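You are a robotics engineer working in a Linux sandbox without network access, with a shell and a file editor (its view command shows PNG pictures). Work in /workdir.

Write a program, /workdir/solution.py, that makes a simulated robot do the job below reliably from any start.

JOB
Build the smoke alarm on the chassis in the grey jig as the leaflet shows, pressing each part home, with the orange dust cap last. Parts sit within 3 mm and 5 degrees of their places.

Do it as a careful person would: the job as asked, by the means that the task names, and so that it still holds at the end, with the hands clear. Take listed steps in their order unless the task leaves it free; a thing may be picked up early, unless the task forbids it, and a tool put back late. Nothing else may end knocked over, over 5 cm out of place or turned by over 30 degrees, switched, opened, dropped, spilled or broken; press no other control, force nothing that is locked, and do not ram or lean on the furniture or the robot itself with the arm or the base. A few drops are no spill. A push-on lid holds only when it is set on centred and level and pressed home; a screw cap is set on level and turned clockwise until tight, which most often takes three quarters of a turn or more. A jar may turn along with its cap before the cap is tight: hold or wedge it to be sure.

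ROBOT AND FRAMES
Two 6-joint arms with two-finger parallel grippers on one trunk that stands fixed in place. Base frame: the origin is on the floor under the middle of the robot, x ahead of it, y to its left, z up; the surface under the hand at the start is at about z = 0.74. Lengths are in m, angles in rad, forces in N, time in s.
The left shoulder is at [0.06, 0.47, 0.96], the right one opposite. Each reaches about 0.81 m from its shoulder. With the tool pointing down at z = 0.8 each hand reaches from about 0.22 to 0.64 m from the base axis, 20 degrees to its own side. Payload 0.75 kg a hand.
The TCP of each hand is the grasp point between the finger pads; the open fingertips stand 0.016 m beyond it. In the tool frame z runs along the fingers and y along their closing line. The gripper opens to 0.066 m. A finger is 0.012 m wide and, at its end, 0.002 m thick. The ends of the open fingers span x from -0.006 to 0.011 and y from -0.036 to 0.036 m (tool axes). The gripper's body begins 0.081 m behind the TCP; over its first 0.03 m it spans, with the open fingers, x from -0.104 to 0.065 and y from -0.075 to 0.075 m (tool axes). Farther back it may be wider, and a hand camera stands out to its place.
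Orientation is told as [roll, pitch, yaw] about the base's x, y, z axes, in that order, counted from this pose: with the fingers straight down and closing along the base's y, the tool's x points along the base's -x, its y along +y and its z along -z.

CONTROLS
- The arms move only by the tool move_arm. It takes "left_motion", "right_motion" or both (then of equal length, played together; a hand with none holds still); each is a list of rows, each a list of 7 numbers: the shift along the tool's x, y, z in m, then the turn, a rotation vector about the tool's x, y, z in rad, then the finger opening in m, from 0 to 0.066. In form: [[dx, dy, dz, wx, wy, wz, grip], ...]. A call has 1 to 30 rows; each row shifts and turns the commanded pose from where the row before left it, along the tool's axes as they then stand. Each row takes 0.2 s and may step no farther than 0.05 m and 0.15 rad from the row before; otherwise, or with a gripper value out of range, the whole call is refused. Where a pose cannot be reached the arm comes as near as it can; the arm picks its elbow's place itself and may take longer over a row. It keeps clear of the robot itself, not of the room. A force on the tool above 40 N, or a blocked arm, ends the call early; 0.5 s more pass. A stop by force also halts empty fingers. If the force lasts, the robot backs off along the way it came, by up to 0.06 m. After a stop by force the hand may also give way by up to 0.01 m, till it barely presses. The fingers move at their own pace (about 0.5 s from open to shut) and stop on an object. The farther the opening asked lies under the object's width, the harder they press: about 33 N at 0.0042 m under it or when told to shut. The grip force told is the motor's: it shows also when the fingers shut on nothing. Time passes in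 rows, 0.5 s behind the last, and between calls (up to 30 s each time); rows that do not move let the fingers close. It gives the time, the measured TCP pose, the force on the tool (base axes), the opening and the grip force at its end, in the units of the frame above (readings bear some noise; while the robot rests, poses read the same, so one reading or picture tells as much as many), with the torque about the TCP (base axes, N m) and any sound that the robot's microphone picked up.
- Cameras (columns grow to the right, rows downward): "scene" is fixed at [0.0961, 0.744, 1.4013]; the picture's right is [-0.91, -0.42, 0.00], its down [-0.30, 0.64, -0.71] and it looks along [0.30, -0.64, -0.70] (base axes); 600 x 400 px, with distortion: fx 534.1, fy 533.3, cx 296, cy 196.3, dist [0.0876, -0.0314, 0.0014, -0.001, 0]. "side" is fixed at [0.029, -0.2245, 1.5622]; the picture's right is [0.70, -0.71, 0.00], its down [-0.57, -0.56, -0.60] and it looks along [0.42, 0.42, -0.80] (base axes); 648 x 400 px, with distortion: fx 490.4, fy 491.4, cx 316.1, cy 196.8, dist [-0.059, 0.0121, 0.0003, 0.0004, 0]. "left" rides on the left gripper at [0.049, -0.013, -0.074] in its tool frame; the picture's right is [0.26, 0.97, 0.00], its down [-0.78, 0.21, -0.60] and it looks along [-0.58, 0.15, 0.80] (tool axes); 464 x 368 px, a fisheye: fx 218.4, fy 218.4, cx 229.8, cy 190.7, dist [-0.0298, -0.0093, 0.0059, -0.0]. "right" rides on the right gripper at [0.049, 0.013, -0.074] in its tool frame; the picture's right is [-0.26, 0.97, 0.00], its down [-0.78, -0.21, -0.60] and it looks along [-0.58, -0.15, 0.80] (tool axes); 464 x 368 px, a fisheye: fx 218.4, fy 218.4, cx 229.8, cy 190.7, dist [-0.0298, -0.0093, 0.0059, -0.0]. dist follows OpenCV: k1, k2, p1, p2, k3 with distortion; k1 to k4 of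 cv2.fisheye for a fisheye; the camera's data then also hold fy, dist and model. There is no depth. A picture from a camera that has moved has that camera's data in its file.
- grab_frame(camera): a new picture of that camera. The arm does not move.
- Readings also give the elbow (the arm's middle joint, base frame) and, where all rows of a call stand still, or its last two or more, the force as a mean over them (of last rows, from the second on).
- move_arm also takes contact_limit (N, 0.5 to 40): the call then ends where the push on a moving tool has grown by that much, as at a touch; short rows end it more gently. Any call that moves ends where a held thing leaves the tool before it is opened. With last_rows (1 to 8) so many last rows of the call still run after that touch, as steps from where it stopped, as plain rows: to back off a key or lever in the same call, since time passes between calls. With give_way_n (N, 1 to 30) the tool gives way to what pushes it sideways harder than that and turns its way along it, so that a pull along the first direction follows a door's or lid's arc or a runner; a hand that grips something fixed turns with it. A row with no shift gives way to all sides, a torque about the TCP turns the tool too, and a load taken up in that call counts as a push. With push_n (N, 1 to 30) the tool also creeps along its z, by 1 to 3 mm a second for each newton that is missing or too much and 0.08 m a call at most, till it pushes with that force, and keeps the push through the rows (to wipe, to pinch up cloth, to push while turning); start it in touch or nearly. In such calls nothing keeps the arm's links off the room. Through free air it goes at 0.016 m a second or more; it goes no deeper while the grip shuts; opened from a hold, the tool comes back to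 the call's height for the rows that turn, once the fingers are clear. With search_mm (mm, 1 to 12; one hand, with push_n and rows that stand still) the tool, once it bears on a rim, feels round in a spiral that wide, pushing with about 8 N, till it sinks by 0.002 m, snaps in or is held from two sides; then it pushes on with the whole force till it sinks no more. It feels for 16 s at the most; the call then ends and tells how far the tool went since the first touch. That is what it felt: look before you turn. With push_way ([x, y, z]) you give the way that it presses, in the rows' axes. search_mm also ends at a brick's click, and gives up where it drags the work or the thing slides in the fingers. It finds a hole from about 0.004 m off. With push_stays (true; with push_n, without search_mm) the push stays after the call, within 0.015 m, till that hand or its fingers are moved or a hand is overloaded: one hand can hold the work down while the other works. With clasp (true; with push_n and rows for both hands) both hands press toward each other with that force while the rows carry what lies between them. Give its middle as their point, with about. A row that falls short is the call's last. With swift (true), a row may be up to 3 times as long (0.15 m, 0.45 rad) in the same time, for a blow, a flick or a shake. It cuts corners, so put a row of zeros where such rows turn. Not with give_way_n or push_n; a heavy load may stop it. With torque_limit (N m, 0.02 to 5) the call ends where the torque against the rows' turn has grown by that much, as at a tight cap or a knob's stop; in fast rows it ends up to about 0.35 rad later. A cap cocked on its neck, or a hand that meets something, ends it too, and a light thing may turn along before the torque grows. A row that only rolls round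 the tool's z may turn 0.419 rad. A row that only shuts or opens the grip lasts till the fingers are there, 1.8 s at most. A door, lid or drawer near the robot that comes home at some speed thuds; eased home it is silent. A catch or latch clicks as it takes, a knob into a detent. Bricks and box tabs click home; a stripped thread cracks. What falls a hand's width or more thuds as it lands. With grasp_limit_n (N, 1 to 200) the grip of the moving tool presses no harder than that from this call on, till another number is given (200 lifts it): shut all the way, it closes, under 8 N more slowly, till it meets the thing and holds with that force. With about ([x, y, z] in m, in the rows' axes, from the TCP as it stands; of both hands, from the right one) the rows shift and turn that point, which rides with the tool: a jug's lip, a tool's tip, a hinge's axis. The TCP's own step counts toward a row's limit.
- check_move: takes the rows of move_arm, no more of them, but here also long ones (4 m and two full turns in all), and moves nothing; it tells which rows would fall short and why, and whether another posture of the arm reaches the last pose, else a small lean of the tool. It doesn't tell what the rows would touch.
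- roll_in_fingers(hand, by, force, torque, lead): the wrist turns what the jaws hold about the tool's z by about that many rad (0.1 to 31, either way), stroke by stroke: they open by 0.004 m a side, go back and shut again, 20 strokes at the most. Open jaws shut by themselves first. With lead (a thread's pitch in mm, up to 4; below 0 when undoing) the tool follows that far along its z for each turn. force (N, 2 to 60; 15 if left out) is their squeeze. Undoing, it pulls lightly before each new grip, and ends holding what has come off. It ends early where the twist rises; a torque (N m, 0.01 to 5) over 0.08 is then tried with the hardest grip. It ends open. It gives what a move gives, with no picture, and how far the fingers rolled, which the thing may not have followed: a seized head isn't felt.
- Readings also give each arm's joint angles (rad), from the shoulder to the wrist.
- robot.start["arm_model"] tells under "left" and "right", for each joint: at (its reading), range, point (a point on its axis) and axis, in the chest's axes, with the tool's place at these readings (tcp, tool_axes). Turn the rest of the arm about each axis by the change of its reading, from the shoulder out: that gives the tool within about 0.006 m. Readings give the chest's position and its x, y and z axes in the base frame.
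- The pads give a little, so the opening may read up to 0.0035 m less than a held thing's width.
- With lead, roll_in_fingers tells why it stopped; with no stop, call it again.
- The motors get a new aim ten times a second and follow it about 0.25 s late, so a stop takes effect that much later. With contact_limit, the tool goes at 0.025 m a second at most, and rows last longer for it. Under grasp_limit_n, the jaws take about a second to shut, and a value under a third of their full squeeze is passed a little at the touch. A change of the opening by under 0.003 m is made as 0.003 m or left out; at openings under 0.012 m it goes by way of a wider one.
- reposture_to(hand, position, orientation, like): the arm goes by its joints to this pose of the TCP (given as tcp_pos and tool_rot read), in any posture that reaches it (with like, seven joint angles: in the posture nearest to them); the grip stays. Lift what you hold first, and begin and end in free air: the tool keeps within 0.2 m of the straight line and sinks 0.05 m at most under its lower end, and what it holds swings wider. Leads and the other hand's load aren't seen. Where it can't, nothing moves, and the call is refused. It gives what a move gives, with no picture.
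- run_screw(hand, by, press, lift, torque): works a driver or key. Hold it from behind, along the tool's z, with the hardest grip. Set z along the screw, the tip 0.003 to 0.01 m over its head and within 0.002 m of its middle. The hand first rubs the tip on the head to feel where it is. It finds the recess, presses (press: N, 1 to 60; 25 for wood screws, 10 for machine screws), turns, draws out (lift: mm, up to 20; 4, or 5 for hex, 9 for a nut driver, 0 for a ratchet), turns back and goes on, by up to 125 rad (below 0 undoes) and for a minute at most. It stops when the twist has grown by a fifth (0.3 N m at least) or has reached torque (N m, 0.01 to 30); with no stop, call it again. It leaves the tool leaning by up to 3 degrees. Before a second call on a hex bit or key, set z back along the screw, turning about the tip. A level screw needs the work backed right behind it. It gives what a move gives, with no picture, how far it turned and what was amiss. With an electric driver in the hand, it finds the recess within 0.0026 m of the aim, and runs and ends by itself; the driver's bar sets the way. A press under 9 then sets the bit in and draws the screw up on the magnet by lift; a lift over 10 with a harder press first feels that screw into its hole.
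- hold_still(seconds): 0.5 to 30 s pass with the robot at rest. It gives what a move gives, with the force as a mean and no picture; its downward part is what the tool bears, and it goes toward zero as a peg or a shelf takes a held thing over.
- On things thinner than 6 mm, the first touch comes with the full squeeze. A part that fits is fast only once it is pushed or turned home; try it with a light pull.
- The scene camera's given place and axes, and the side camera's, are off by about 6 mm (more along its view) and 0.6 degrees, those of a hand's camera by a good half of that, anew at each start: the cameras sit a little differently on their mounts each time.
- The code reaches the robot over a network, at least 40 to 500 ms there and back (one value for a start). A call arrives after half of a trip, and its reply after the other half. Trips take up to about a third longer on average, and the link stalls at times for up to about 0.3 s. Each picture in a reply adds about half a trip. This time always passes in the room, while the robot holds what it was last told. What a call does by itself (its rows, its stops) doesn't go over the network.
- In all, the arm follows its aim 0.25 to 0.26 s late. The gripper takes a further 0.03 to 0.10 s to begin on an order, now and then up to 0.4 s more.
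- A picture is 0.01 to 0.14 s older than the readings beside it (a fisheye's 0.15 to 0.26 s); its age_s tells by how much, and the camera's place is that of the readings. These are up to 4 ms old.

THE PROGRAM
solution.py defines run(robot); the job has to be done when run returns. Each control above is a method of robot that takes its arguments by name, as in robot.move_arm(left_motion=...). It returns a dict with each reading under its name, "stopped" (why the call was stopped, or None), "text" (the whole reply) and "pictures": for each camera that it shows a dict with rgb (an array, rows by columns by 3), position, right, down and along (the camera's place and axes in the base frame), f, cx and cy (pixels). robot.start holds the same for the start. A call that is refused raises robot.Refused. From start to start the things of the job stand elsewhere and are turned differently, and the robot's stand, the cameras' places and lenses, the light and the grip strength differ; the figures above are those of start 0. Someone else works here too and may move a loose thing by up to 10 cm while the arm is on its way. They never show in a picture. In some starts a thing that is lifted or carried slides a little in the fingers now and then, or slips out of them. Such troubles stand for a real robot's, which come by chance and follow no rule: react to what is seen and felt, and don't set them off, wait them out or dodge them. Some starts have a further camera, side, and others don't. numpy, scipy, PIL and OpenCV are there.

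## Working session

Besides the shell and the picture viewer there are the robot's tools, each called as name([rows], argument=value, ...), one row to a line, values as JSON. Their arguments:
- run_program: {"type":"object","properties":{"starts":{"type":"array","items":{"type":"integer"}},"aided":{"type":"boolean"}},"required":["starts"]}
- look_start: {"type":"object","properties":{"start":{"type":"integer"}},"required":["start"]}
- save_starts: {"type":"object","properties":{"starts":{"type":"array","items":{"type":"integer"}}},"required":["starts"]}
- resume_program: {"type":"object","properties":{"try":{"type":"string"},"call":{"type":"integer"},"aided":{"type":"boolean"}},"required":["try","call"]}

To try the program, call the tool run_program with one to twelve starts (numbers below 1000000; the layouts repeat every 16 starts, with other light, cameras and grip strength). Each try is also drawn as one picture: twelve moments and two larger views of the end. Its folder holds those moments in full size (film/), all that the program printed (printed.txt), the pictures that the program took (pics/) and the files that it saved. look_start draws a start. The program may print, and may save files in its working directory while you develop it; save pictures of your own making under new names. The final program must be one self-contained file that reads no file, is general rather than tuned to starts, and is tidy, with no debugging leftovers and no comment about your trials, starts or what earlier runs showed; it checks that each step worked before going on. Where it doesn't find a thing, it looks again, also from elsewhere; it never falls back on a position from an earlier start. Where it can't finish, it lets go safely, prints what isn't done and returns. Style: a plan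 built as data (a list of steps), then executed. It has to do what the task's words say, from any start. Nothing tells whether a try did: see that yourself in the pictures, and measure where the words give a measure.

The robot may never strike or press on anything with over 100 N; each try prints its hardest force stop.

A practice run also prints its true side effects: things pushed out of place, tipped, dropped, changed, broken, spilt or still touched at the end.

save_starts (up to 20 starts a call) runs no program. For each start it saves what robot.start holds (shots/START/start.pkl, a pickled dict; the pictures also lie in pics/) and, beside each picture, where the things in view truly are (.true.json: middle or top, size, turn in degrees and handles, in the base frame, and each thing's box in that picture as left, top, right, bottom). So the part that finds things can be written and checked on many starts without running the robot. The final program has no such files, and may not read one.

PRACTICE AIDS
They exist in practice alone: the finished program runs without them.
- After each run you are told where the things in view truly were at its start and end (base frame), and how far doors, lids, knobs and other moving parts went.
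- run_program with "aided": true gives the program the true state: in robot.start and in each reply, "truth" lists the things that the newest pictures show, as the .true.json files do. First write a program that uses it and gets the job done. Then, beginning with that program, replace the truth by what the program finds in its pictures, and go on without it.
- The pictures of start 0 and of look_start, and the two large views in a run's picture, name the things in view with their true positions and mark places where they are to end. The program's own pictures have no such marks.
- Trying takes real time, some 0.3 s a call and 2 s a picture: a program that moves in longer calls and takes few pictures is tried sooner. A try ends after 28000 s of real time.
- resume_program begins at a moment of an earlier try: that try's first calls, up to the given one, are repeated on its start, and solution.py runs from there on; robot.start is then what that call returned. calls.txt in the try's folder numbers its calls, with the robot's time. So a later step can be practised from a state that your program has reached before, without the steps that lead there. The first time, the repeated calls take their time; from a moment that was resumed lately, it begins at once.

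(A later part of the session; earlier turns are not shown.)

```bash
cd /workdir && cat src/b_vision.py
```

```text
from a_geometry import *  # dev

# ---------------------------------------------------------------- cameras and drawing


class Lens:
    """Projection of one camera."""

    def __init__(self, picture):
        self.fisheye = picture.get("model") == "fisheye"
        self.focal = np.array([picture["f"], picture.get("fy", picture["f"])])
        self.centre = np.array([picture["cx"], picture["cy"]])
        self.k = np.r_[picture.get("dist", []), np.zeros(5)]
        self.size = picture["rgb"].shape[1::-1]
        self.grids = {}
        self.clear = self.rays(1)[2] > (np.cos(1.07) if self.fisheye else 0)

    def distort(self, xy):
        k, x, y = self.k, xy[..., 0], xy[..., 1]
        r2 = np.minimum(x * x + y * y, 3 if self.fisheye else 1)
        if self.fisheye:
            return xy * (1 + r2 * (k[0] + r2 * (k[1] + r2 * (k[2] + r2 * k[3]))))[..., None]
        scale = 1 + r2 * (k[0] + r2 * (k[1] + r2 * k[4]))
        return np.stack([x * scale + 2 * k[2] * x * y + k[3] * (r2 + 2 * x * x),
                         y * scale + 2 * k[3] * x * y + k[2] * (r2 + 2 * y * y)], -1)

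    def project(self, X):
        r = norm(X[..., :2]) + 1e-12
        scale = np.arctan2(r, X[..., 2]) / r if self.fisheye else 1 / np.maximum(X[..., 2], 1e-3)
        return self.centre + self.focal * self.distort(X[..., :2] * scale[..., None])

    def unproject(self, pixels):
        xy = seen = (pixels - self.centre) / self.focal
        for _ in range(6):
            xy = xy + seen - self.distort(xy)
        r = norm(xy)[..., None] + 1e-12
        angle = r if self.fisheye else np.arctan(r)
        return np.concatenate([xy / r * np.sin(angle), np.cos(angle)], -1)

    def rays(self, fine):
        """Ray directions, fine by fine to a pixel."""
        if fine not in self.grids:
            grid = np.meshgrid(*[(np.arange(n * fine) + 0.5) / fine - 0.5 for n in self.size])
            self.grids[fine] = np.ascontiguousarray(self.unproject(np.stack(grid, -1)).transpose(2, 0, 1), np.float32)
        return self.grids[fine]

    def window(self, X, margin, within=None):
        """Pixel box round the points, or None if they are out of view."""
        x0, y0, x1, y1 = within or (0, 0, *self.size)
        pixels = self.project(X)
        low = np.floor(pixels.min(0) - margin).astype(int)
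        high = np.ceil(pixels.max(0) + margin + 1).astype(int)
        box = max(low[0], x0), max(low[1], y0), min(high[0], x1), min(high[1], y1)
        return box if box[2] > box[0] and box[3] > box[1] else None

    def flow(self, X, pivot):
        """Pixel motion of points for each part of a step about the pivot."""
        pixels = self.project(X)
        shift = np.stack([(self.project(X + 1e-5 * axis) - pixels) / 1e-5 for axis in np.eye(3)], -1)
        return np.concatenate([shift, np.cross((X - pivot)[:, None], shift)], -1)


class Convex:
    """A convex solid from its corners in mm."""

    def __init__(self, corners, colour):
        corners = np.array(corners, float) * MM
        planes = ConvexHull(corners).equations
        planes = planes[np.unique(planes.round(4) + 0.0, axis=0, return_index=True)[1]]
        self.normals, self.offsets = planes[:, :3].astype(np.float32), -planes[:, 3]
        self.colours = [colour] * len(planes)
        self.points = np.unique(((corners[:, None] + corners) / 2).reshape(-1, 3), axis=0)

    def hits(self, eye, rays):
        gap = (self.offsets - self.normals @ eye).astype(np.float32)
        front = np.flatnonzero(gap < 0)
        if len(front):
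            nearness = self.normals @ rays / gap[:, None]
            entry = nearness[front].min(0)
            hit = np.flatnonzero(entry > np.maximum(nearness[gap >= 0].max(0), 0))
            face = front[nearness[:, hit][front].argmin(0)]
            yield hit, 1 / entry[hit], face, self.normals[face].T


class Lathe:
    """A profile of (r, z) in mm turned about z, solid on its left, with one colour a segment."""

    def __init__(self, profile, colours, at=(0, 0, 0), R=np.eye(3), holes=(), arc=None):
        self.profile = np.array(profile, np.float32) * MM
        self.colours = colours if isinstance(colours, list) else [colours] * (len(profile) - 1)
        self.at, self.R, self.holes, self.arc = np.array(at) * MM, R, np.array(holes) * MM, arc
        angles = np.arange(16) * np.pi / 8 if arc is None else np.linspace(-arc, arc, 5)
        ring = [(r * np.cos(a), r * np.sin(a), z) for a in angles for r, z in self.profile]
        self.points = np.unique(np.array(ring) @ R.T + self.at, axis=0)

    def hits(self, eye, rays):
        ex, ey, ez = (self.R.T @ (eye - self.at)).astype(np.float32)
        dx, dy, dz = self.R.T.astype(np.float32) @ rays
        aa, bb, cc = dx * dx + dy * dy, ex * dx + ey * dy, ex * ex + ey * ey
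        for face, ((r0, z0), (r1, z1)) in enumerate(zip(self.profile, self.profile[1:])):
            if z0 == z1:
                if (ez - z0) * (r0 - r1) <= 0:
                    continue
                t = (z0 - ez) / dz
                level, low, high = cc + t * (2 * bb + t * aa), min(r0, r1) ** 2, max(r0, r1) ** 2
            else:
                slope = (r1 - r0) / (z1 - z0)
                e = r0 + slope * (ez - z0)
                a, b = aa - slope * slope * dz * dz, bb - slope * e * dz
                t = (-b - np.sign(z1 - z0) * np.sqrt(b * b - a * (cc - e * e))) / a
                level, low, high = ez + t * dz, min(z0, z1), max(z0, z1)
            hit = np.flatnonzero((t > 0) & (level >= low) & (level <= high))
            t = t[hit]
            x, y = ex + t * dx[hit], ey + t * dy[hit]
            keep = np.abs(np.arctan2(y, x)) < self.arc if self.arc else np.ones(len(hit), bool)
            for hx, hy, radius in self.holes:
                keep &= np.hypot(x - hx, y - hy) > radius
            hit, t, x, y = hit[keep], t[keep], x[keep], y[keep]
            length = np.hypot(r1 - r0, z1 - z0)
            out = (z1 - z0) / length / (np.hypot(x, y) + 1e-9)
            normals = np.stack([x * out, y * out, np.full(len(hit), (r0 - r1) / length)])
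            yield hit, t, np.full(len(hit), face), self.R @ normals


class Canvas:
    """Depth, face and shade of solids drawn into a window of a picture."""

    def __init__(self, view, window, fine, under=None):
        self.view, self.window, self.fine = view, window, fine
        shape = (window[3] - window[1]) * fine, (window[2] - window[0]) * fine
        self.depth = under.depth.copy() if under else np.full(shape, 9, np.float32)
        self.face = under.face.copy() if under else np.zeros(shape, np.int32)
        self.shade = under.shade.copy() if under else np.ones(shape, np.float32)
        self.colours = list(under.colours) if under else [(0, 0, 0)]

    def draw(self, bodies):
        """Bodies are pairs of solids and their pose in the camera's frame."""
        lens, fine, (x0, y0) = self.view.lens, self.fine, self.window[:2]
        index = np.arange(self.depth.size).reshape(self.depth.shape)
        depth, face, shade = self.depth.ravel(), self.face.ravel(), self.shade.ravel()
        for solids, T in bodies:
            back = inv(T)
            light = back[:3, :3] @ self.view.up
            for solid in solids:
                first = len(self.colours)
                self.colours += solid.colours
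                box = lens.window(apply(T, solid.points), 2, self.window)
                if box is None:
                    continue
                a, b, c, d = np.array(box) * fine
                rays = back[:3, :3].astype(np.float32) @ lens.rays(fine)[:, b:d, a:c].reshape(3, -1)
                cells = index[b - y0 * fine:d - y0 * fine, a - x0 * fine:c - x0 * fine].ravel()
                with np.errstate(divide="ignore", invalid="ignore"):
                    for hit, t, faces, normals in solid.hits(back[:3, 3], rays):
                        nearer = t < depth[cells[hit]]
                        at = cells[hit][nearer]
                        depth[at], face[at] = t[nearer], first + faces[nearer]
                        shade[at] = np.maximum(0.62 + 0.38 * light @ normals[:, nearer], 0.4)
        return self

    def crop(self, image):
        x0, y0, x1, y1 = self.window
        return image[y0:y1, x0:x1]

    def sample(self, layer):
        return layer[self.fine // 2::self.fine, self.fine // 2::self.fine]

    def soften(self, layer):
        """A finely drawn layer as the lens would show it."""
        if self.fine > 1:
            layer = cv2.resize(layer, None, fx=1 / self.fine, fy=1 / self.fine, interpolation=cv2.INTER_AREA)
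        return blur(layer, SHARPNESS)

    def image(self, colours):
        return self.soften(np.take(colours, self.face, axis=0) * self.shade[..., None])

    def light(self, colours):
        return self.soften(np.take(linear(colours), self.face, axis=0) * self.shade[..., None] ** GAMMA)

    def cover(self, first=1):
        return self.soften((self.face >= first).astype(np.float32))


SHARPNESS = 0.7
GAMMA = 2.2


def blur(image, sigma):
    return cv2.GaussianBlur(image, (0, 0), sigma)


def band(image, sigma):
    return blur(image, sigma) - blur(image, 2.5 * sigma + 2.5)


def linear(image):
    return (image / 100) ** GAMMA


def contrast(light, sigma):
    """Band-passed light, scaled like grey levels. Edges stay in place however soft the lens is."""
    level = blur(light, 2.5 * sigma + 2.5)
    return (blur(light, sigma) - level) * (100 / GAMMA) * (level + 0.02) ** (1 / GAMMA - 1)


def disc(radius):
    return cv2.getStructuringElement(cv2.MORPH_ELLIPSE, (2 * int(radius) + 1,) * 2)


def points_of(bodies):
    return np.vstack([apply(T, solid.points) for solids, T in bodies for solid in solids])


def placed(T, bodies):
    return [(solids, T @ local) for solids, local in bodies]


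# ---------------------------------------------------------------- matching models to pictures

COARSE = (2.5, 5, 0.002)
MEDIUM = (1.2, 3, 0.02)
FINE = (0.5, 2, 0.2)


@dataclass
class Fit:
    """A model's pose in a camera's frame, what the picture tells of it, and how well it matches."""
    pose: np.ndarray
    information: np.ndarray = field(default_factory=lambda: np.zeros((6, 6)))
    edges: float = 0.0
    colour: float = 0.0
    pull: np.ndarray = None

    @property
    def score(self):
        return max(self.edges, 0) * max(self.colour, 0)


class Matcher:
    """Fits one model to a picture, with other models in front of it and behind it."""

    def __init__(self, view, bodies, middle, pose, others, margin, axis):
        self.view, self.bodies, self.middle, self.axis = view, bodies, middle, axis
        self.points = points_of(bodies)
        window = view.lens.window(apply(pose, self.points), margin)
        self.visible = window is not None and min(window[2] - window[0], window[3] - window[1]) > 12
        if self.visible:
            fine = 1 if (window[2] - window[0]) * (window[3] - window[1]) > 22000 else 2
            self.behind = Canvas(view, window, fine).draw(others)
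            self.first = len(self.behind.colours)
            self.real = self.behind.crop(view.rgb).astype(np.float32)
            self.light = linear(self.real)
            self.valid = self.behind.crop(view.lens.clear)
            self.inside = cv2.erode(self.valid.astype(np.uint8), np.ones((7, 7)), borderValue=0) > 0

    def drawn(self, pose):
        return Canvas(self.view, self.behind.window, self.behind.fine, self.behind).draw(placed(pose, self.bodies))

    def backdrop(self, cover, reach):
        """The picture with everything that is modelled painted over from its surroundings."""
        free = (cv2.dilate(cover, disc(reach - 1)) < 0.03) & self.valid
        weight = free.astype(np.float32)
        kept = self.real * weight[..., None]
        mean = kept.sum((0, 1)) / weight.sum() if free.any() else self.real.mean((0, 1))
        sigma = 1 + 0.6 * reach
        filled = (blur(kept, sigma) + 1e-4 * mean) / (blur(weight, sigma) + 1e-4)[..., None]
        return np.where(free[..., None], self.real, filled)

    def paint(self, canvas, reach, freedom):
        """The light that the picture should show, with each face's colour adapted to it."""
        cover = canvas.cover()
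        self.ground = self.backdrop(cover, reach)
        ground = self.ground * (1 - cover)[..., None]
        rest = (self.real - ground) * self.valid[..., None]
        colours = np.array(canvas.colours, np.float32)
        image = canvas.image(colours) * self.valid[..., None]
        gain = (rest * image).sum((0, 1)) / ((image * image).sum((0, 1)) + 1e-3)
        gain = np.clip(np.clip(gain, 0.85 * gain.mean(), 1.15 * gain.mean()), 0.5, 1.7)
        self.nominal = colours = colours * gain
        image *= gain
        faces, shade = canvas.sample(canvas.face).ravel(), (canvas.sample(canvas.shade) * self.valid).ravel()
        area = np.bincount(faces, shade * shade, len(colours))[:, None]
        for again in (True, False):
            missing = blur(rest - image, SHARPNESS).reshape(-1, 3)
            pull = np.stack([np.bincount(faces, channel * shade, len(colours)) for channel in missing.T], 1)
            change = (pull + (self.nominal - colours) / freedom) / (area + 1 / freedom)
            colours = np.clip(colours + change, 0, 400).astype(np.float32)
            colours[0] = 0
            if again:
                image = canvas.image(colours) * self.valid[..., None]
        self.adapted = colours
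        light = linear(self.ground) * (1 - cover)[..., None] + canvas.light(colours)
        return np.where(self.valid[..., None], np.maximum(light, 0), self.light)

    def slide(self, pose, reach):
        """Shifts the model across the picture to where it matches best."""
        lens = self.view.lens
        window = lens.window(apply(pose, self.points), 6)
        if window is None:
            return pose, 0.0
        canvas = Canvas(self.view, window, 1).draw(placed(pose, self.bodies))
        shown = (canvas.face > 0) & canvas.crop(lens.clear)
        if shown.sum() < 10:
            return pose, 0.0
        x0, y0, x1, y1 = self.behind.window
        hidden = self.behind.sample(self.behind.depth) < np.median(canvas.depth[shown]) - 0.01
        usable = cv2.erode((self.valid & ~hidden).astype(np.uint8), np.ones((5, 5)))
        if not usable.any():
            return pose, 0.0
        ground = np.median(self.real[usable > 0], 0)
        picture = np.zeros((lens.size[1] + 2 * reach, lens.size[0] + 2 * reach, 3), np.float32)
        picture[y0 + reach:y1 + reach, x0 + reach:x1 + reach] = (
            band(np.where(usable[..., None] > 0, self.real, ground), 1.0) * usable[..., None])
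        picture = picture[window[1]:window[3] + 2 * reach, window[0]:window[2] + 2 * reach]
        near = cv2.dilate(shown.astype(np.float32), np.ones((7, 7)))
        model = canvas.image(np.array(canvas.colours, np.float32)) + ground * (1 - canvas.cover())[..., None]
        model = band(model, 1.0) * near[..., None]
        power = (model * model).sum() + 1e-3
        energy = np.maximum(cv2.matchTemplate((picture * picture).sum(-1), near, cv2.TM_CCORR), 0)
        match = cv2.matchTemplate(picture, model, cv2.TM_CCORR) / np.sqrt(power * (energy + 0.1 * power))
        best = np.array(np.unravel_index(match.argmax(), match.shape)[::-1]) - reach
        pixel = np.argwhere(shown).mean(0)[::-1] + window[:2]
        before, after = lens.unproject(np.array([pixel, pixel + best]))
        return shifted(pose, (after - before) * np.median(canvas.depth[shown])), float(match.max())

    def align(self, pose, expected, covariance, levels):
        """Moves the model until its edges lie on those of the picture."""
        lens, fit = self.view.lens, Fit(pose)
        corner, prior, pivot = self.behind.window[:2], np.linalg.inv(covariance), apply(expected, self.middle)
        levels, repeats = list(levels), 6
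        while levels:
            sigma, reach, freedom = levels[0]
            start = pose
            canvas = self.drawn(start)
            model, real = contrast(self.paint(canvas, reach, freedom), sigma), contrast(self.light, sigma)
            gx, gy = cv2.Scharr(model, -1, 1, 0, scale=1 / 32), cv2.Scharr(model, -1, 0, 1, scale=1 / 32)
            strength = (gx * gx + gy * gy).sum(-1)
            depth, kernel = canvas.sample(canvas.depth), disc(2 + 1.3 * sigma)
            mine = canvas.sample(canvas.face) >= self.first
            own = cv2.erode(np.where(mine, depth, 9).astype(np.float32), kernel)
            other = cv2.erode(np.where(mine, 9, depth).astype(np.float32), kernel)
            v, u = np.nonzero((own < other) & self.inside & (strength > (1 + sigma) ** -2))
            if len(u) < 12:
                return Fit(pose)
            stride = max(1, len(u) // 3000)
            v, u = v[::stride], u[::stride]
            distance = np.where(mine & (depth < own + 0.004), depth, own)[v, u]
            X = (lens.rays(1)[:, v + corner[1], u + corner[0]] * distance).T.astype(float)
            flow = lens.flow(X, pivot)
            if self.axis is not None:
                axis = start[:3, :3] @ self.axis
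                flow[..., 3:] -= (flow[..., 3:] @ axis)[..., None] * axis
            J = gx[v, u][:, :, None] * flow[:, None, 0] + gy[v, u][:, :, None] * flow[:, None, 1]
            wanted = model[v, u]
            for _ in range(6):
                pixels = (lens.project(apply(pose @ inv(start), X)) - corner).astype(np.float32)
                seen = cv2.remap(real, pixels[:, :1], pixels[:, 1:], cv2.INTER_LINEAR, None, cv2.BORDER_REPLICATE)[:, 0]
                error = ((seen - wanted) ** 2).sum(1)
                noise = np.median(error) + 1
                weight = stride / (1 + error / (4 * noise + 0.5 * strength[v, u])) / (13 * noise * (1 + sigma) ** 2)
                weighted = (J * weight[:, None, None]).reshape(-1, 6).T
                information = weighted @ J.reshape(-1, 6)
                pull = weighted @ (wanted - seen).ravel() - prior @ step_to(pose, expected, pivot)
                step = np.linalg.solve(information + prior, pull)
                pose = moved(pose, step, pivot)
                if np.abs(flow[::10] @ step).max() < 0.03:
                    break
            fit = Fit(pose, information, likeness(seen, wanted))
            if repeats and np.percentile(norm(pixels - np.c_[u, v]), 90) > 0.2 + 0.6 * sigma:
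                repeats -= 1
            else:
                levels.pop(0)
        fit.colour = self.colour_match(canvas)
        return fit

    def colour_match(self, canvas):
        """How well the model's own colours explain what differs from a picture without it."""
        mine = (canvas.cover(self.first) > 0.5) & self.valid
        if not mine.any():
            return 0.0
        without = self.behind.image(self.adapted) + self.ground * (1 - self.behind.cover())[..., None]
        model = canvas.image(self.nominal) + self.ground * (1 - canvas.cover())[..., None]
        seen, wanted = (self.real - without)[mine], (model - without)[mine]
        return likeness(seen, wanted) * min(1.0, 1.5 * np.linalg.norm(seen) / (np.linalg.norm(wanted) + 1e-6))


def likeness(a, b):
    return float((a * b).sum() / np.sqrt((a * a).sum() * (b * b).sum() + 1e-6))
```

```bash
cd /workdir && cat src/c_models.py src/d_world.py
```

```text
from b_vision import *  # dev

# ---------------------------------------------------------------- the things of the job, in mm

WHITE, GREY, DARK, BLACK = (175, 172, 182), (66, 68, 72), (48, 50, 54), (30, 31, 35)
RED, ORANGE, YELLOW, BRASS = (145, 28, 28), (200, 85, 25), (175, 140, 30), (165, 125, 30)
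GREEN, BLUE, STEEL = (32, 82, 52), (35, 70, 155), (170, 170, 170)


def prism(outline, z0, z1, colour):
    return Convex([(x, y, z) for x, y in outline for z in (z0, z1)], colour)


def block(x, y, width, depth, z0, z1, colour):
    return prism([(x + i * width / 2, y + j * depth / 2) for i in (-1, 1) for j in (-1, 1)], z0, z1, colour)


def rod(x, y, radius, z0, z1, colour):
    return Lathe([(0, z0), (radius, z0), (radius, z1), (0, z1)], colour, (x, y, 0))


def tube(x, y, inner, outer, z0, z1, colour):
    return Lathe([(inner, z0), (outer, z0), (outer, z1), (inner, z1), (inner, z0)], colour, (x, y, 0))


def chassis_solids():
    return [
        block(0, 0, 124.9, 114.9, 0, 7.8, GREY), block(0, 0, 164, 24.3, 0, 4, GREY),
        rod(-72.2, 0, 4.3, 4, 6.5, STEEL), rod(72.2, 0, 4.3, 4, 6.5, STEEL),
        Lathe([(50.5, 14.3), (50.5, 17.4), (47, 17.4), (47, 23.8), (44.1, 23.8), (44.1, 17.9), (0, 17.9)], WHITE),
        *[block(x, 0, 4.1, 40, 17, 20.6, WHITE) for x in (-32, 0, 28)],
        *[block(x, 29.75, 5.4, 2.7, 17, 23.7, WHITE) for x in (-21, 15)],
        Lathe([(3.1, 17), (3.1, 24.2), (0.8, 26.9), (0, 26.9)], WHITE, (34.5, 22.4, 0)),
        tube(-19.55, -33.85, 3.4, 5, 17, 29.2, [DARK, DARK, GREY, (22, 22, 24)]),
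        tube(19.55, -33.85, 3.4, 5, 17, 29.2, [RED, RED, (165, 40, 38), (65, 10, 10)]),
        *[rod(x, -33.85, 3.4, 17.9, 18.4, BLACK) for x in (-19.55, 19.55)],
        block(0, -48.85, 3.7, 3.7, 14.3, 17.6, RED)]


def board_solids():
    outline = [(-39.5, -17.2), (-39.5, 17), (-31.4, 27.3), (22.1, 27.3), (39.8, 10.1), (39.8, -17.2),
               (31.8, -27.3), (-31.5, -27.3)]
    chips = [(-13.7, 23.3, 5.6, 2.7), (8.1, 23.7, 7.7, 2.5), (-11.7, -23.5, 8.4, 4), (4.1, -23.8, 3.5, 2.8),
             (14, -22.9, 4.6, 4.8)]
    solids = [prism(outline, 0, 1.6, GREEN), tube(0, 0, 17.5, 19.3, 1, 3.2, BLACK),
              tube(30.3, 0, 8.4, 9.5, 1, 5.4, BLACK), block(-30.2, 0, 12, 36.4, 1, 2.7, DARK),
              block(-30.2, 18.9, 10.4, 0.9, 1, 14.5, RED), block(-30.2, -18.9, 10.4, 0.9, 1, 14.5, STEEL)]
    solids += [block(-30.2 + x, y, 2.2, 3.5, 1, 7.8, BLACK) for x in (-9.8, 9.8) for y in (-10.9, 10.9)]
    solids += [block(*chip, 1, 3.8, DARK) for chip in chips]
    for y, colour in ((-6.74, YELLOW), (6.74, BLUE)):
        for side in (-1, 1):
            solids += [block(side * 6.95, y, 1.6, 11.5, 1, 5.5, colour),
                       block(0, y + side * 5, 12.3, 1.6, 1, 5.5, colour)]
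    return solids


def optic_solids(colour):
    return [block(0, 0, 12, 8, 0, 16, colour), Lathe([(2.1, 0), (0, 0)], BLACK, (0, -4.1, 11), rx(np.pi / 2))]


def cover_solids():
    holes = [(-19.7, -33.8, 5.4), (19.5, -33.8, 4)]
    return [
        Lathe([(50.5, 0), (50.5, 24.6), (48.7, 27.7), (23.8, 29.7), (23.8, 47.4), (21.7, 49), (0, 49)], WHITE,
              holes=holes),
        block(0, 0, 33.9, 18.8, 48, 49.1, (130, 45, 48)), block(0, -50.1, 3.8, 1.2, 0.7, 19.8, RED),
        *[block(0, y, 22.8, 4.5, 48, 49.15, (165, 100, 105)) for y in (-3.4, 3.4)],
        *[Lathe([(r, 28), (r, 26.5), (r, 15), (0, 15)], [WHITE, BLACK, BLACK], (x, y, 0)) for x, y, r in holes],
        *[Lathe([(r + 0.6, 29.8), (r - 0.6, 29.8)], BLACK, arc=14 * DEG) for r in (32.9, 36.3, 39.8)]]


def cup_solids(radius, inner, height, colours):
    """A round part that is open at the bottom."""
    return [Lathe([(0, height - 2), (inner, height - 2), (inner, 0), (radius, 0), (radius, height), (0, height)],
                  colours)]


def finger_solids(gap):
    """Both fingers in the hand's frame, whose origin lies between the very tips."""
    pieces = [[(-5, 0, 2), (5, 0, 2), (16.4, -54.1, 18.8), (7.2, -59.4, 20.4), (0, -14.9, 6.6)],
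              [(-5, 0, 2), (0, 0, 2), (0.5, -14.9, 6.6), (-24.7, -72.9, 24.7), (-29.7, -70.8, 24)],
              [(16.4, -54.1, 18.8), (24.4, -63.7, 19.8), (24.7, -71, 18.5), (19.9, -76.5, 18.5), (18, -67, 18.5),
               (7.2, -59.4, 18.8)],
              [(-23.7, -72.9, 18.5), (16.8, -72.9, 18.5), (-23.7, -96, 18.5), (16.8, -96, 18.5)]]
    inner = gap / MM / 2 + 0.2
    return [Convex([(x, side * (inner - 0.096 * z + out), z) for x, z, thick in piece for out in (0, thick)],
                   (30, 29, 29)) for piece in pieces for side in (-1, 1)]


STANDING, ON_HEAD, ON_BACK, ON_FACE, ON_LEFT, ON_RIGHT = (
    np.array(down, float) for down in ((0, 0, -1), (0, 0, 1), (0, 1, 0), (0, -1, 0), (-1, 0, 0), (1, 0, 0)))
ROUND_RESTS = STANDING, ON_BACK, ON_HEAD
BOX_RESTS = ON_BACK, STANDING, ON_FACE, ON_LEFT, ON_RIGHT, ON_HEAD


@dataclass(eq=False)
class Kind:
    """A sort of part: how it looks and rests, and where the fingers take it."""
    name: str
    solids: list
    rests: tuple
    round: bool = False
    width: float = 0
    pinch: tuple = (0, 0, 0)
    closings: tuple = tuple(range(0, 360, 15))
    squeeze: float = 200

    def __post_init__(self):
        self.points = points_of([(self.solids, frame())])
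        self.middle = (self.points.min(0) + self.points.max(0)) / 2
        self.radius = norm(self.points - self.middle).max()

    def resting(self, down, yaw, place, support=TABLE):
        """The pose with that side down on a level support."""
        R = rz(yaw) @ swing(down, -UP)
        height = ((self.points - self.middle) @ down).max()
        return frame(R, np.r_[place[:2], support + height] - R @ self.middle)


CHASSIS = Kind("chassis", chassis_solids(), (STANDING,))
BOARD = Kind("circuit board", board_solids(), (STANDING,), False, 38.7, (-30.2, 0, 8), (0, 180))
SENSOR = Kind("yellow sensor", optic_solids(YELLOW), BOX_RESTS, False, 12, (0, -0.8, 10), (90, 270))
EMITTER = Kind("blue emitter", optic_solids(BLUE), BOX_RESTS, False, 12, (0, -0.8, 10), (90, 270))
CELL = Kind("cell", [Lathe([(0, -16.6), (8, -16.6), (8, 8.3), (8, 15.9), (2.3, 15.9), (2.3, 17), (0, 17)],
                           [(190, 190, 192)] * 2 + [RED] * 2 + [STEEL] * 2)],
            (ON_BACK, STANDING), True, 16, (0, 0, 0))
HORN = Kind("horn", [Lathe([(0, 0), (8, 0), (8, 14), (2, 14), (0, 14)], [BRASS] * 3 + [BLACK])],
            ROUND_RESTS, True, 16, (0, 0, 8.5))
CHAMBER = Kind("smoke chamber", cup_solids(17, 15.5, 25.7, [(15, 15, 16)] * 2 + [BLACK, (20, 20, 22), (40, 41, 46)]),
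               ROUND_RESTS, True, 34, (0, 0, 16))
SCREEN = Kind("insect screen", [tube(0, 0, 17.5, 19, 0, 19, [(150,) * 3, (100, 95, 88), (150,) * 3, (85, 80, 72)])],
              (STANDING, ON_BACK), True, 38, (0, 0, 11))
PIPE = Kind("light pipe", [rod(0, 0, 2.9, 0, 31, (165, 30, 28))], (STANDING, ON_BACK), True, 6, (0, 0, 20))
PLUNGER = Kind("test plunger", [Lathe([(0, 0), (3, 0), (3, 12.4), (4.5, 12.4), (4.5, 32), (0, 32)], GREY)],
               ROUND_RESTS, True, 9, (0, 0, 22))
COVER = Kind("cover", cover_solids(), (STANDING,), False, 47.6, (0, 0, 39))
CAP = Kind("dust cap", cup_solids(27, 24.5, 20.8, ORANGE), ROUND_RESTS, True, 54, (0, 0, 11))
from c_models import *  # dev

# ---------------------------------------------------------------- what is known, and how well


class Belief:
    """One Kalman filter over the errors of the arms and the poses of the things."""

    def __init__(self):
        self.covariance = np.zeros((0, 0))
        self.members = []

    def join(self, member, covariance):
        n, m = len(self.covariance), len(covariance)
        self.covariance = np.pad(self.covariance, (0, m))
        member.slot = slice(n, n + m)
        self.members.append(member)
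        self.reset(member, covariance)

    def reset(self, member, covariance):
        self.covariance[member.slot], self.covariance[:, member.slot] = 0, 0
        self.covariance[member.slot, member.slot] = covariance

    def widen(self, member, covariance):
        self.covariance[member.slot, member.slot] += covariance

    def rows(self, *blocks):
        """A measurement's Jacobian from pairs of a member and its block."""
        J = np.zeros((6, len(self.covariance)))
        for member, part in blocks:
            J[:, member.slot] += part
        return J

    def doubt(self, J):
        return J @ self.covariance @ J.T

    def surprise(self, J, information, pull):
        """The squared distance, in deviations, of a measurement from what was expected."""
        residual = np.linalg.lstsq(information, pull, rcond=1e-9)[0]
        return residual @ np.linalg.solve(np.eye(6) + information @ self.doubt(J), pull)

    def update(self, J, information, pull):
        """Takes in a measurement given as its information and that times its residual."""
        gain = self.covariance @ J.T @ np.linalg.inv(np.eye(6) + information @ self.doubt(J))
        change = gain @ pull
        self.covariance = self.covariance - gain @ information @ J @ self.covariance
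        self.covariance = (self.covariance + self.covariance.T) / 2
        for member in self.members:
            member.correct(change[member.slot])


class Thing:
    """A rigid thing. Its pose is in the base frame, or in the camera's frame of the hand that holds it."""

    def __init__(self, belief, kind, name=None):
        self.belief, self.kind, self.name = belief, kind, name or kind.name
        self.bodies = [(kind.solids, frame())]
        self.pose = self.holder = None
        self.fitted = False
        belief.join(self, spread(0.1, 30))

    @property
    def middle(self):
        return apply(self.pose, self.kind.middle)

    def put(self, pose, covariance, holder=None):
        self.pose, self.holder = pose, holder
        self.belief.reset(self, covariance)

    def correct(self, change):
        if self.pose is not None:
            self.pose = moved(self.pose, change, self.middle)

    def world_pose(self):
        return self.holder.camera() @ self.pose if self.holder else self.pose

    def nearest_rest(self):
        """The nearest way of resting: the side that is down, and the rotation that lays it level."""
        R = self.pose[:3, :3]
        if self.kind.round:
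            below = R.T @ -UP
            R = R @ rz(np.arctan2(-below[0], below[1]))
        down = min(self.kind.rests, key=lambda side: (R @ side)[2])
        return down, swing(R @ down, -UP)

    def rest_on(self, supports, limit=14):
        """Takes the thing as lying level on one of the supports, if what was seen allows it."""
        down, level = self.nearest_rest()
        height = ((self.kind.points - self.kind.middle) @ down).max()
        J, information = self.belief.rows((self, np.eye(6))), np.diag([0, 0, 0.3 * MM, 0.4 * DEG, 0.4 * DEG, 0])
        information[information > 0] **= -2
        pulls = [information @ np.r_[0, 0, z + height - self.middle[2], logm(level)] for z in supports]
        pull = min(pulls, key=lambda pull: self.belief.surprise(J, information, pull))
        trace("rest", self.name, [self.belief.surprise(J, information, p) for p in pulls], (self.middle[2] - height - TABLE) / MM, logm(level) / DEG)  # dev
        if self.belief.surprise(J, information, pull) > limit:
            return False
        self.belief.update(J, information, pull)
        return True


class View:
    """A picture with its lens and, from a hand's camera, that hand."""
    lenses = {}

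    def __init__(self, picture, hand=None):
        key = picture["f"], picture["cx"], picture["cy"], picture["rgb"].shape
        if key not in View.lenses:
            View.lenses[key] = Lens(picture)
        self.lens, self.rgb, self.hand = View.lenses[key], picture["rgb"], hand
        axes = np.array([picture["right"], picture["down"], picture["along"]]).T
        self.stated = frame(Rotation.from_matrix(axes).as_matrix(), picture["position"])
        if hand:
            self.joints, self.gap = inverse(hand.side, self.stated @ inv(hand.mount))[0], hand.gap

    @property
    def camera(self):
        return self.hand.camera(self.joints) if self.hand else self.stated

    @property
    def up(self):
        return self.camera[2, :3]

    def sees(self, thing):
        return thing.pose is not None and thing.holder in (None, self.hand)

    def pose_of(self, thing):
        return thing.pose if thing.holder else inv(self.camera) @ thing.pose

    def rows(self, thing):
        """How the thing's pose in this picture depends on what is not known exactly."""
        if thing.holder:
            return thing.belief.rows((thing, np.eye(6)))
        into_camera = np.kron(np.eye(2), self.camera[:3, :3].T)
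        arm = jacobian(lambda errors: self.hand.camera(self.joints, errors), self.hand.errors, thing.middle)
        return thing.belief.rows((thing, into_camera), (self.hand, -into_camera @ arm))

    def matcher(self, thing, pose, others, margin):
        bodies = [body for other in others if other is not thing and self.sees(other)
                  for body in placed(self.pose_of(other), other.bodies)]
        if thing is not self.hand.fingers:
            bodies += placed(self.hand.fingers.pose, self.hand.fingers.bodies)
        return Matcher(self, thing.bodies, thing.kind.middle, pose, bodies, margin, UP if thing.kind.round else None)

    def match(self, thing, others=(), leeway=0):
        """Fits the thing near where it is expected."""
        expected = self.pose_of(thing)
        doubt = thing.belief.doubt(self.rows(thing)) + leeway
        pixels = self.lens.focal[0] / norm(apply(expected, thing.kind.middle)) * np.sqrt(
            np.trace(doubt[:3, :3]) / 2 + np.trace(doubt[3:, 3:]) * thing.kind.radius ** 2 / 4)
        reach = int(min(3 * pixels + 2, 70))
        matcher = self.matcher(thing, expected, others, 12 + reach)
        if not matcher.visible:
            return Fit(expected)
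        start = matcher.slide(expected, reach)[0] if pixels > 5 and not thing.holder else expected
        levels = [COARSE] * int(pixels > 3) + [MEDIUM, FINE]
        covariance = 4 * doubt + spread(0.5 * MM, 0.5)
        fit = matcher.align(start, expected, covariance, levels)
        fit.pull = (fit.information + np.linalg.inv(covariance)) @ step_to(
            fit.pose, expected, apply(expected, thing.kind.middle))
        trace_fit(self, thing, matcher, fit, expected, pixels)  # dev
        return fit

    def evidence(self, thing, fit):
        """A fit as a measurement, trusted no more than the thing's size in the picture warrants."""
        sight = apply(fit.pose, thing.kind.middle)
        distance = norm(sight)
        size = self.lens.focal[0] * thing.kind.radius / distance
        floor = spread(0.0012 * distance, (0.45 / size + 0.002) / DEG)
        floor[:3, :3] += np.outer(sight, sight) * (0.25 / size + 0.003) ** 2
        soften = np.linalg.inv(np.eye(6) + fit.information @ floor * (4 if thing is self.hand.held else 1))
        return self.rows(thing), soften @ fit.information, soften @ fit.pull

    def surprise(self, thing, fit):
        return thing.belief.surprise(*self.evidence(thing, fit))

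    def accept(self, thing, fit):
        thing.belief.update(*self.evidence(thing, fit))

    def observe(self, thing, others=(), least=0.45):
        """Refines the thing's pose from this picture; tells whether it was there."""
        fit = self.match(thing, others)
        if fit.score >= least:
            self.accept(thing, fit)
        return fit.score >= least

    def recognise(self, thing, place, others, reach, least=0.55):
        """Looks for the thing about a place, in any way that it can rest."""
        kind, to_camera = thing.kind, inv(self.camera)
        poses = [to_camera @ kind.resting(down, yaw, place) for down in kind.rests
                 for yaw in ([0] if kind.round and down[2] else np.arange(0, 2 * np.pi, yaw_step(kind)))]
        pixels = int(min(reach * self.lens.focal[0] / norm(apply(poses[0], kind.middle)), 90))
        matcher = self.matcher(thing, poses[0], others, 25 + pixels)
        if not matcher.visible:
            return False
        tries = sorted((matcher.slide(pose, pixels) for pose in poses), key=lambda found: -found[1])
        fits = []
        for pose, _ in tries[:4]:
            matcher = self.matcher(thing, pose, others, 16)
            if matcher.visible:
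                fits.append(matcher.align(pose, pose, spread(6 * MM, 15), [COARSE, MEDIUM, FINE]))
        best = max(fits, key=lambda fit: fit.score, default=Fit(None))
        trace("recognise", thing.name, [t[1] for t in tries[:5]], [(f.edges, f.colour) for f in fits])  # dev
        if best.score < least:
            return False
        thing.put(self.camera @ best.pose, spread(40 * MM, 12))
        best.pull = np.zeros(6)
        self.accept(thing, best)
        return True


def yaw_step(kind):
    return (15 if kind.radius > 0.04 else 30) * DEG
```

```bash
cd /workdir && cat src/e_hand.py src/f_planner.py
```

```text
from d_world import *  # dev

# ---------------------------------------------------------------- arms

OPEN = 0.066
TIPS = frame(p=(0.0025, 0, 0.016))
STIFFNESS = np.array([43.0, 265, 227, 10, 37, 10])
LIGHT_JOINTS = [0, 3, 4, 5]
ARM_DOUBT = np.r_[[0.04] * 6, [0.002, 0.002, 0.002, 0.004, 0.004, 0.004], [0.006] * 3, [0.003] * 3, [0.004] * 3]
PLAY = slice(6, 12)


def lead(q, heading):
    """How far the command has to lie from the joints to outweigh gravity, and friction along the heading."""
    elbow = UPPER_ARM @ ry(q[1])[0]
    hand = 0.8 * FOREARM * np.sin(q[1] + q[2]) + 0.06
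    sag = np.array([0, 0.005 + 0.0275 * (elbow + hand), 0.03 * hand, 0, 0, 0])
    return (np.array([4.0, 0, 0, 2.5, 2, 4]) * 1e-3 + 0.7 * sag) * heading - sag


class Hand:
    """One arm with its gripper and camera. Its frame lies between the fingertips.

    The errors are those of the joints' zeros, the joints' play, the base's place and the camera's mount.
    """

    def __init__(self, robot, belief, side):
        self.robot, self.belief, self.side = robot, belief, side
        self.errors = np.zeros(len(ARM_DOUBT))
        belief.join(self, np.diag(ARM_DOUBT ** 2))
        self.grip, self.held = OPEN, None
        self.read(robot.start)
        self.command = self.joints + lead(self.joints, 0)
        self.mount, self.looks = inv(forward(side, self.joints)) @ View(robot.start["pictures"][side]).stated, 1
        self.fingers = Thing(belief, Kind("fingers", finger_solids(OPEN), ()))
        self.fingers.put(inv(self.mount) @ TIPS, spread(3 * MM, 0.4), self)
        self.last_seen_at = self.joints

    def read(self, reply):
        R = Rotation.from_euler("xyz", reply[self.side + "_tool_rot"]).as_matrix() @ DOWN
        self.joints = inverse(self.side, frame(R, reply[self.side + "_tcp_pos"]))[0]
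        self.gap = reply[self.side + "_finger_gap"]
        self.force = np.array(reply[self.side + "_ft_force"])

    def correct(self, change):
        self.errors = self.errors + change

    def lens_on_tool(self, errors):
        return self.mount @ frame(expm(errors[18:]), errors[15:18])

    def camera(self, joints=None, errors=None):
        joints = self.joints if joints is None else joints
        errors = self.errors if errors is None else errors
        return shifted(forward(self.side, joints + errors[:6] + errors[PLAY]) @ self.lens_on_tool(errors), errors[12:15])

    def pose(self, joints=None):
        return self.camera(joints) @ self.fingers.pose

    def solve(self, T):
        """The joint readings at which the hand is at T, and the reach that this takes."""
        tool = shifted(T @ inv(self.lens_on_tool(self.errors) @ self.fingers.pose), -self.errors[12:15])
        joints, reach = inverse(self.side, tool)
        return joints - self.errors[:6] - self.errors[PLAY], reach

    def strain(self, T):
        """A cost for the posture at T: infinite out of reach, and high near the limits."""
        q, reach = self.solve(T)
        q = np.moveaxis(q, -1, 0)
        allowed = ((reach < 0.594) & (reach > 0.24) & (q[1] < 1.18) & (np.abs(q[3]) < 2.0) & (q[4] > 0.2)
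                   & (q[4] < 2.1) & (np.abs(q[5]) < 2.9))
        cost = (np.maximum(reach - 0.565, 0) / 0.025) ** 2 + (np.maximum(0.33 - reach, 0) / 0.06) ** 2
        cost += (np.maximum(0.5 - q[4], 0) / 0.25) ** 2 + 0.05 * q[5] ** 2 + 0.2 * q[3] ** 2
        return np.where(allowed, cost, np.inf)

    def look(self):
        picture = self.robot.grab_frame(camera=self.side)["pictures"][self.side]
        self.looks += 1
        mount, pivot = inv(forward(self.side, self.joints)) @ View(picture).stated, self.mount[:3, 3]
        self.mount = moved(self.mount, step_to(mount, self.mount, pivot) / self.looks, pivot)
        view = View(picture, self)
        kept = 0.85 * np.exp(-np.abs(view.joints - self.last_seen_at).sum() / 0.7)
        play = np.arange(self.slot.start, self.slot.stop)[PLAY]
        self.errors[PLAY] *= kept
        self.belief.covariance[play] *= kept
        self.belief.covariance[:, play] *= kept
        self.belief.covariance[play, play] += (1 - kept ** 2) * ARM_DOUBT[PLAY] ** 2
        self.joints = self.last_seen_at = view.joints
        self.fingers.bodies = [(finger_solids(self.gap), frame())]
        trace_view(view)  # dev
        return view

    def follow(self, path, still=1, free=True):
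        """Plays a path of joint readings. In free air, what a joint is left short of is learnt."""
        commands, at, heading = [self.command], self.joints, np.zeros(6)
        for q in path:
            moving = np.abs(q - at) > 6e-4
            heading, at = np.where(moving, np.sign(q - at), heading), np.where(moving, q, at)
            commands.append(np.where(moving, q + lead(q, heading), commands[-1]))
        before = self.joints
        ran = self.play(commands[1:] + commands[-1:] * still)
        if free and ran:
            share = 1.0 if norm(at - before) > 0.15 else 0.6
            self.command = self.command + share * np.abs(heading) * (self.joints - at)
        trace_move(self, before, path, commands, heading, not ran, free)  # dev
        return ran

    def play(self, commands, **options):
        """Sends joint commands as rows; tells whether they all ran."""
        rows = []
        for a, b in zip([self.command] + commands, commands):
            for pieces in itertools.count(1):
                poses = [forward(self.side, q) for q in np.linspace(a, b, pieces + 1)]
                steps = [inv(A) @ B for A, B in zip(poses, poses[1:])]
                steps = np.array([np.r_[step[:3, 3], logm(step[:3, :3])] for step in steps])
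                if norm(steps[:, :3]).max() < 0.049 and norm(steps[:, 3:]).max() < 0.148:
                    break
            rows += [[*map(float, step), self.grip] for step in steps]
        for first in range(0, len(rows), 30):
            reply = self.robot.move_arm(**{self.side + "_motion": rows[first:first + 30]}, **options)
            self.read(reply)
            trace_reply(reply)  # dev
            if reply["stopped"] or "out of reach" in reply["text"]:
                self.command = self.joints + (0 if reply["stopped"] else lead(self.joints, 0))
                return False
        self.command = commands[-1]
        return True

    def line(self, start, goal, stride):
        """Joint readings that take the tips along a straight line while the wrist turns evenly."""
        a, b = self.pose(start), goal
        end = self.solve(goal)[0]
        count = int(max(norm(b[:3, 3] - a[:3, 3]) / stride, norm(end - start) / 0.135)) + 1
        path = []
        for share in np.arange(1, count + 1) / count:
            q = start + share * (end - start)
            on_line = frame(self.pose(q)[:3, :3], a[:3, 3] + share * (b[:3, 3] - a[:3, 3]))
            bent, reach = self.solve(on_line)
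            path.append(bent if 0.25 < reach < 0.598 and np.abs(bent - q).max() < 0.4 else q)
        return path

    def go(self, *poses, stride=0.035, **options):
        path = [self.joints]
        for T in poses:
            path += self.line(path[-1], T, stride)
        if norm(self.pose(path[-2])[:3, 3] - poses[-1][:3, 3]) > 0.008 or norm(path[-1] - path[-2]) > 0.04:
            path[-1:] = [path[-2] + share * (path[-1] - path[-2]) for share in (0.65, 0.92, 1)]
        return self.follow(path[1:], **options)

    def nudge(self, goal, point=(0, 0, 0), still=2, free=True):
        """A small move that puts a point of the hand's frame where it is at the goal.

        The sideways part is left to the light joints, since shoulder and elbow stick when they turn back.
        """
        now, wanted = self.pose(), apply(goal, point)
        pivot = apply(now, point)
        weights = np.diag([1, 1, 0, 0.01, 0.01, 0.05])
        J = jacobian(self.pose, self.joints, pivot)[:, LIGHT_JOINTS]
        change = np.zeros(6)
        change[LIGHT_JOINTS] = np.linalg.lstsq(weights @ J, weights @ step_to(goal, now, pivot), rcond=None)[0]
        R = self.pose(self.joints + change)[:3, :3]
        end = self.solve(frame(R, wanted - R @ point))[0]
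        rows = int(abs(wanted[2] - pivot[2]) / (2.5 * MM)) + 1
        path = [self.joints + (end - self.joints) * k / rows + change * (1 - k / rows) for k in range(1, rows + 1)]
        return self.follow(path, still, free)

    def press(self, force, point=(0, 0, 0)):
        """Pushes down at a point of the hand's frame by commanding the soft joints past it, and eases off."""
        strain = -force * jacobian(self.pose, self.joints, apply(self.pose(), point))[2] / STIFFNESS
        end = self.joints + lead(self.joints, np.tanh(strain / 0.01)) + strain
        self.play(list(np.linspace(self.command, end, 9)[1:]) + [end] * 2)
        trace("press", force, self.force)  # dev
        rest = self.joints + lead(self.joints, 0)
        self.play(list(np.linspace(self.command, rest, 4)[1:]))

    def set_grip(self, opening, **options):
        self.grip = float(np.clip(opening, 0, OPEN))
        self.play([self.command] * 2, **options)
from e_hand import *  # dev

# ---------------------------------------------------------------- room for the hands, and grasps

AREA = np.array([[0.1, -0.7], [1.0, 0.7]])


def finger_cloud(opening):
    """Points on the outside of the fingers, in the hand's frame."""
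    sections = [(0, -5, 5, 2), (-7, -7.5, 6.5, 4.2), (-15, -10.2, 8.2, 6.6), (-25, -13.7, 10.3, 9.8),
                (-38, -18.2, 13, 13.8), (-54, -24, 16.4, 18.8), (-70, -29.7, 24.7, 24)]
    return np.array([(x, side * (opening / MM / 2 - 0.096 * z + out), z) for z, x0, x1, thick in sections
                     for x in (x0, (x0 + x1) / 2, x1) for out in (0, thick) for side in (-1, 1)]) * MM


BODY_CLOUD = np.array(
    [(x, y, z) for z in (-97, -127) for x in (-106, -65, -22, 20, 62) for y in (-75, -37, 0, 37, 75)]
    + [(x, y, -82) for x in (35, 60) for y in (-25, 25)]
    + [(x, y, z) for z in (-170, -215, -250) for x in (-40, 40) for y in (-40, 40)]) * MM


class Relief:
    """The height of what stands on the table, millimetre by millimetre."""

    def __init__(self, ground, things):
        self.fine = ground.copy()
        for thing in things:
            solids = [apply(T, solid.points) for solids, T in placed(thing.pose, thing.bodies) for solid in solids]
            for points in solids:
                cells = np.round((points[:, 1::-1] - AREA[0, ::-1]) / MM).astype(np.int32)
                x, y, width, height = cv2.boundingRect(cells)
                patch = self.fine[max(y, 0):y + height, max(x, 0):x + width]
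                mask = np.zeros(patch.shape, np.float32)
                if mask.size:
                    cv2.fillConvexPoly(mask, cv2.convexHull(cells) - (max(x, 0), max(y, 0)), points[:, 2].max())
                    np.maximum(patch, mask, out=patch)
        self.grown = {}

    def height(self, points, margin):
        """The greatest height within the margin, in mm, of each point."""
        if margin not in self.grown:
            kernel = disc(margin) if margin < 8 else np.ones((2 * margin + 1,) * 2, np.uint8)
            self.grown[margin] = cv2.dilate(self.fine, kernel)
        cells = np.clip(((points[..., :2] - AREA[0]) / MM + 0.5).astype(int), 0, np.array(self.fine.shape) - 1)
        return self.grown[margin][cells[..., 0], cells[..., 1]]

    def clearance(self, poses, cloud, margin):
        """How far the cloud stays above everything, for each pose."""
        points = cloud @ np.swapaxes(poses[..., :3, :3], -1, -2) + poses[..., None, :3, 3]
        return (points[..., 2] - self.height(points, margin)).min(-1)


def bare_table():
    return np.full(np.round((AREA[1] - AREA[0]) / MM).astype(int), TABLE, np.float32)


def opening_for(kind):
    return min(kind.width + 16, OPEN / MM) * MM


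def lean_of(poses):
    return np.arccos(np.clip(-poses[..., 2, 2], -1, 1))


class Grasps:
    """The ways to take a sort of part, as hand poses in its frame: by closing direction, then by the rest."""
    DEPTHS = (2.5 * MM, 0.0)

    def __init__(self, kind):
        self.kind = kind
        leans = np.arange(-180, 180, 7.5) if len(kind.rests) > 1 else np.arange(-45, 46, 7.5)
        closing, lean, depth = np.meshgrid(np.array(kind.closings) * DEG, leans * DEG, self.DEPTHS, indexing="ij")
        R = rz(closing) @ ry(lean) @ DOWN
        shape = (len(kind.closings), -1) if kind.round else (1, -1)
        self.poses = frame(R, np.array(kind.pinch) * MM + depth[..., None] * R[..., 2]).reshape(*shape, 4, 4)
        self.shallow = np.where(depth > 0, 0, 0.5).reshape(shape)

    def costs(self, hand, poses, relief, opening):
        """What it costs to have the hand at each pose; infinite where it cannot be."""
        cost = np.full(poses.shape[:-2], np.inf)
        steep = lean_of(poses) < 58 * DEG
        cost[steep] = hand.strain(poses[steep])
        able = np.isfinite(cost)
        poses, fingers = poses[able], finger_cloud(opening)
        room = np.where(relief.clearance(poses, BODY_CLOUD, 22) < 4 * MM, np.inf, 0)
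        for margin, least, penalty in ((1, 0.4 * MM, 60), (3, 0.4 * MM, 2), (6, 0.4 * MM, 0.7), (1, 2 * MM, 0.5)):
            room += penalty * (relief.clearance(poses, fingers, margin) < least)
        room[(fingers @ poses[:, 2, :3].T + poses[:, 2, 3]).min(0) < TABLE + 0.4 * MM] = np.inf
        sight = np.arccos(-poses[:, 2, :3] @ [-0.5, 0, 0.866])
        cost[able] += room + (lean_of(poses) / (30 * DEG)) ** 2 + (np.maximum(sight - 45 * DEG, 0) / (30 * DEG)) ** 2
        return cost

    def table(self, hands, part_poses, relief):
        """Costs by part pose, hand, closing direction and grasp."""
        poses = np.array(part_poses)[:, None, None] @ self.poses
        return np.stack([self.costs(hand, poses, relief, opening_for(self.kind)) + self.shallow for hand in hands], 1)


@dataclass
class Transfer:
    """One pick: which hand takes the part how, and where it goes if that is not yet its seat."""
    hand: Hand
    grasp: np.ndarray
    stop: np.ndarray = None


REGRASP = 7.0


def plan_transfer(hands, thing, seat, stops, relief, shunned):
    """The first transfer of the cheapest chain that brings the thing to its seat by way of the stops."""
    grasps = Grasps(thing.kind)
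    start, goal = grasps.table(hands, [thing.pose, seat], relief)
    for hand, grasp in shunned:
        alike = np.einsum("...ij,ij", grasps.poses[..., :3, :3], grasp[:3, :3]) > 1 + 2 * np.cos(25 * DEG)
        start[hands.index(hand), alike] += 4
    onward, via = 2 * goal.min(1), np.full(goal.min(1).shape, -1)
    if not (start.min(1) + onward).min() < REGRASP and len(stops):
        between = grasps.table(hands, stops, relief).min(2)
        for _ in range(3):
            through = between + (between + onward).min((1, 2))[:, None, None] + REGRASP
            via = np.where(through.min(0) < onward, through.argmin(0), via)
            onward = np.minimum(through.min(0), onward)
    total = start + onward[:, None]
    if not np.isfinite(total.min()):
        return None
    hand, closing, grasp = np.unravel_index(total.argmin(), total.shape)
    trace("plan", thing.name, hands[hand].side, "cost", total.min(), start[hand, closing, grasp], "via", via[hand, grasp], "lean", lean_of(thing.pose @ grasps.poses[closing, grasp]) / DEG)  # dev
    return Transfer(hands[hand], grasps.poses[closing, grasp], stops[via[hand, grasp]] if via[hand, grasp] >= 0 else None)
```

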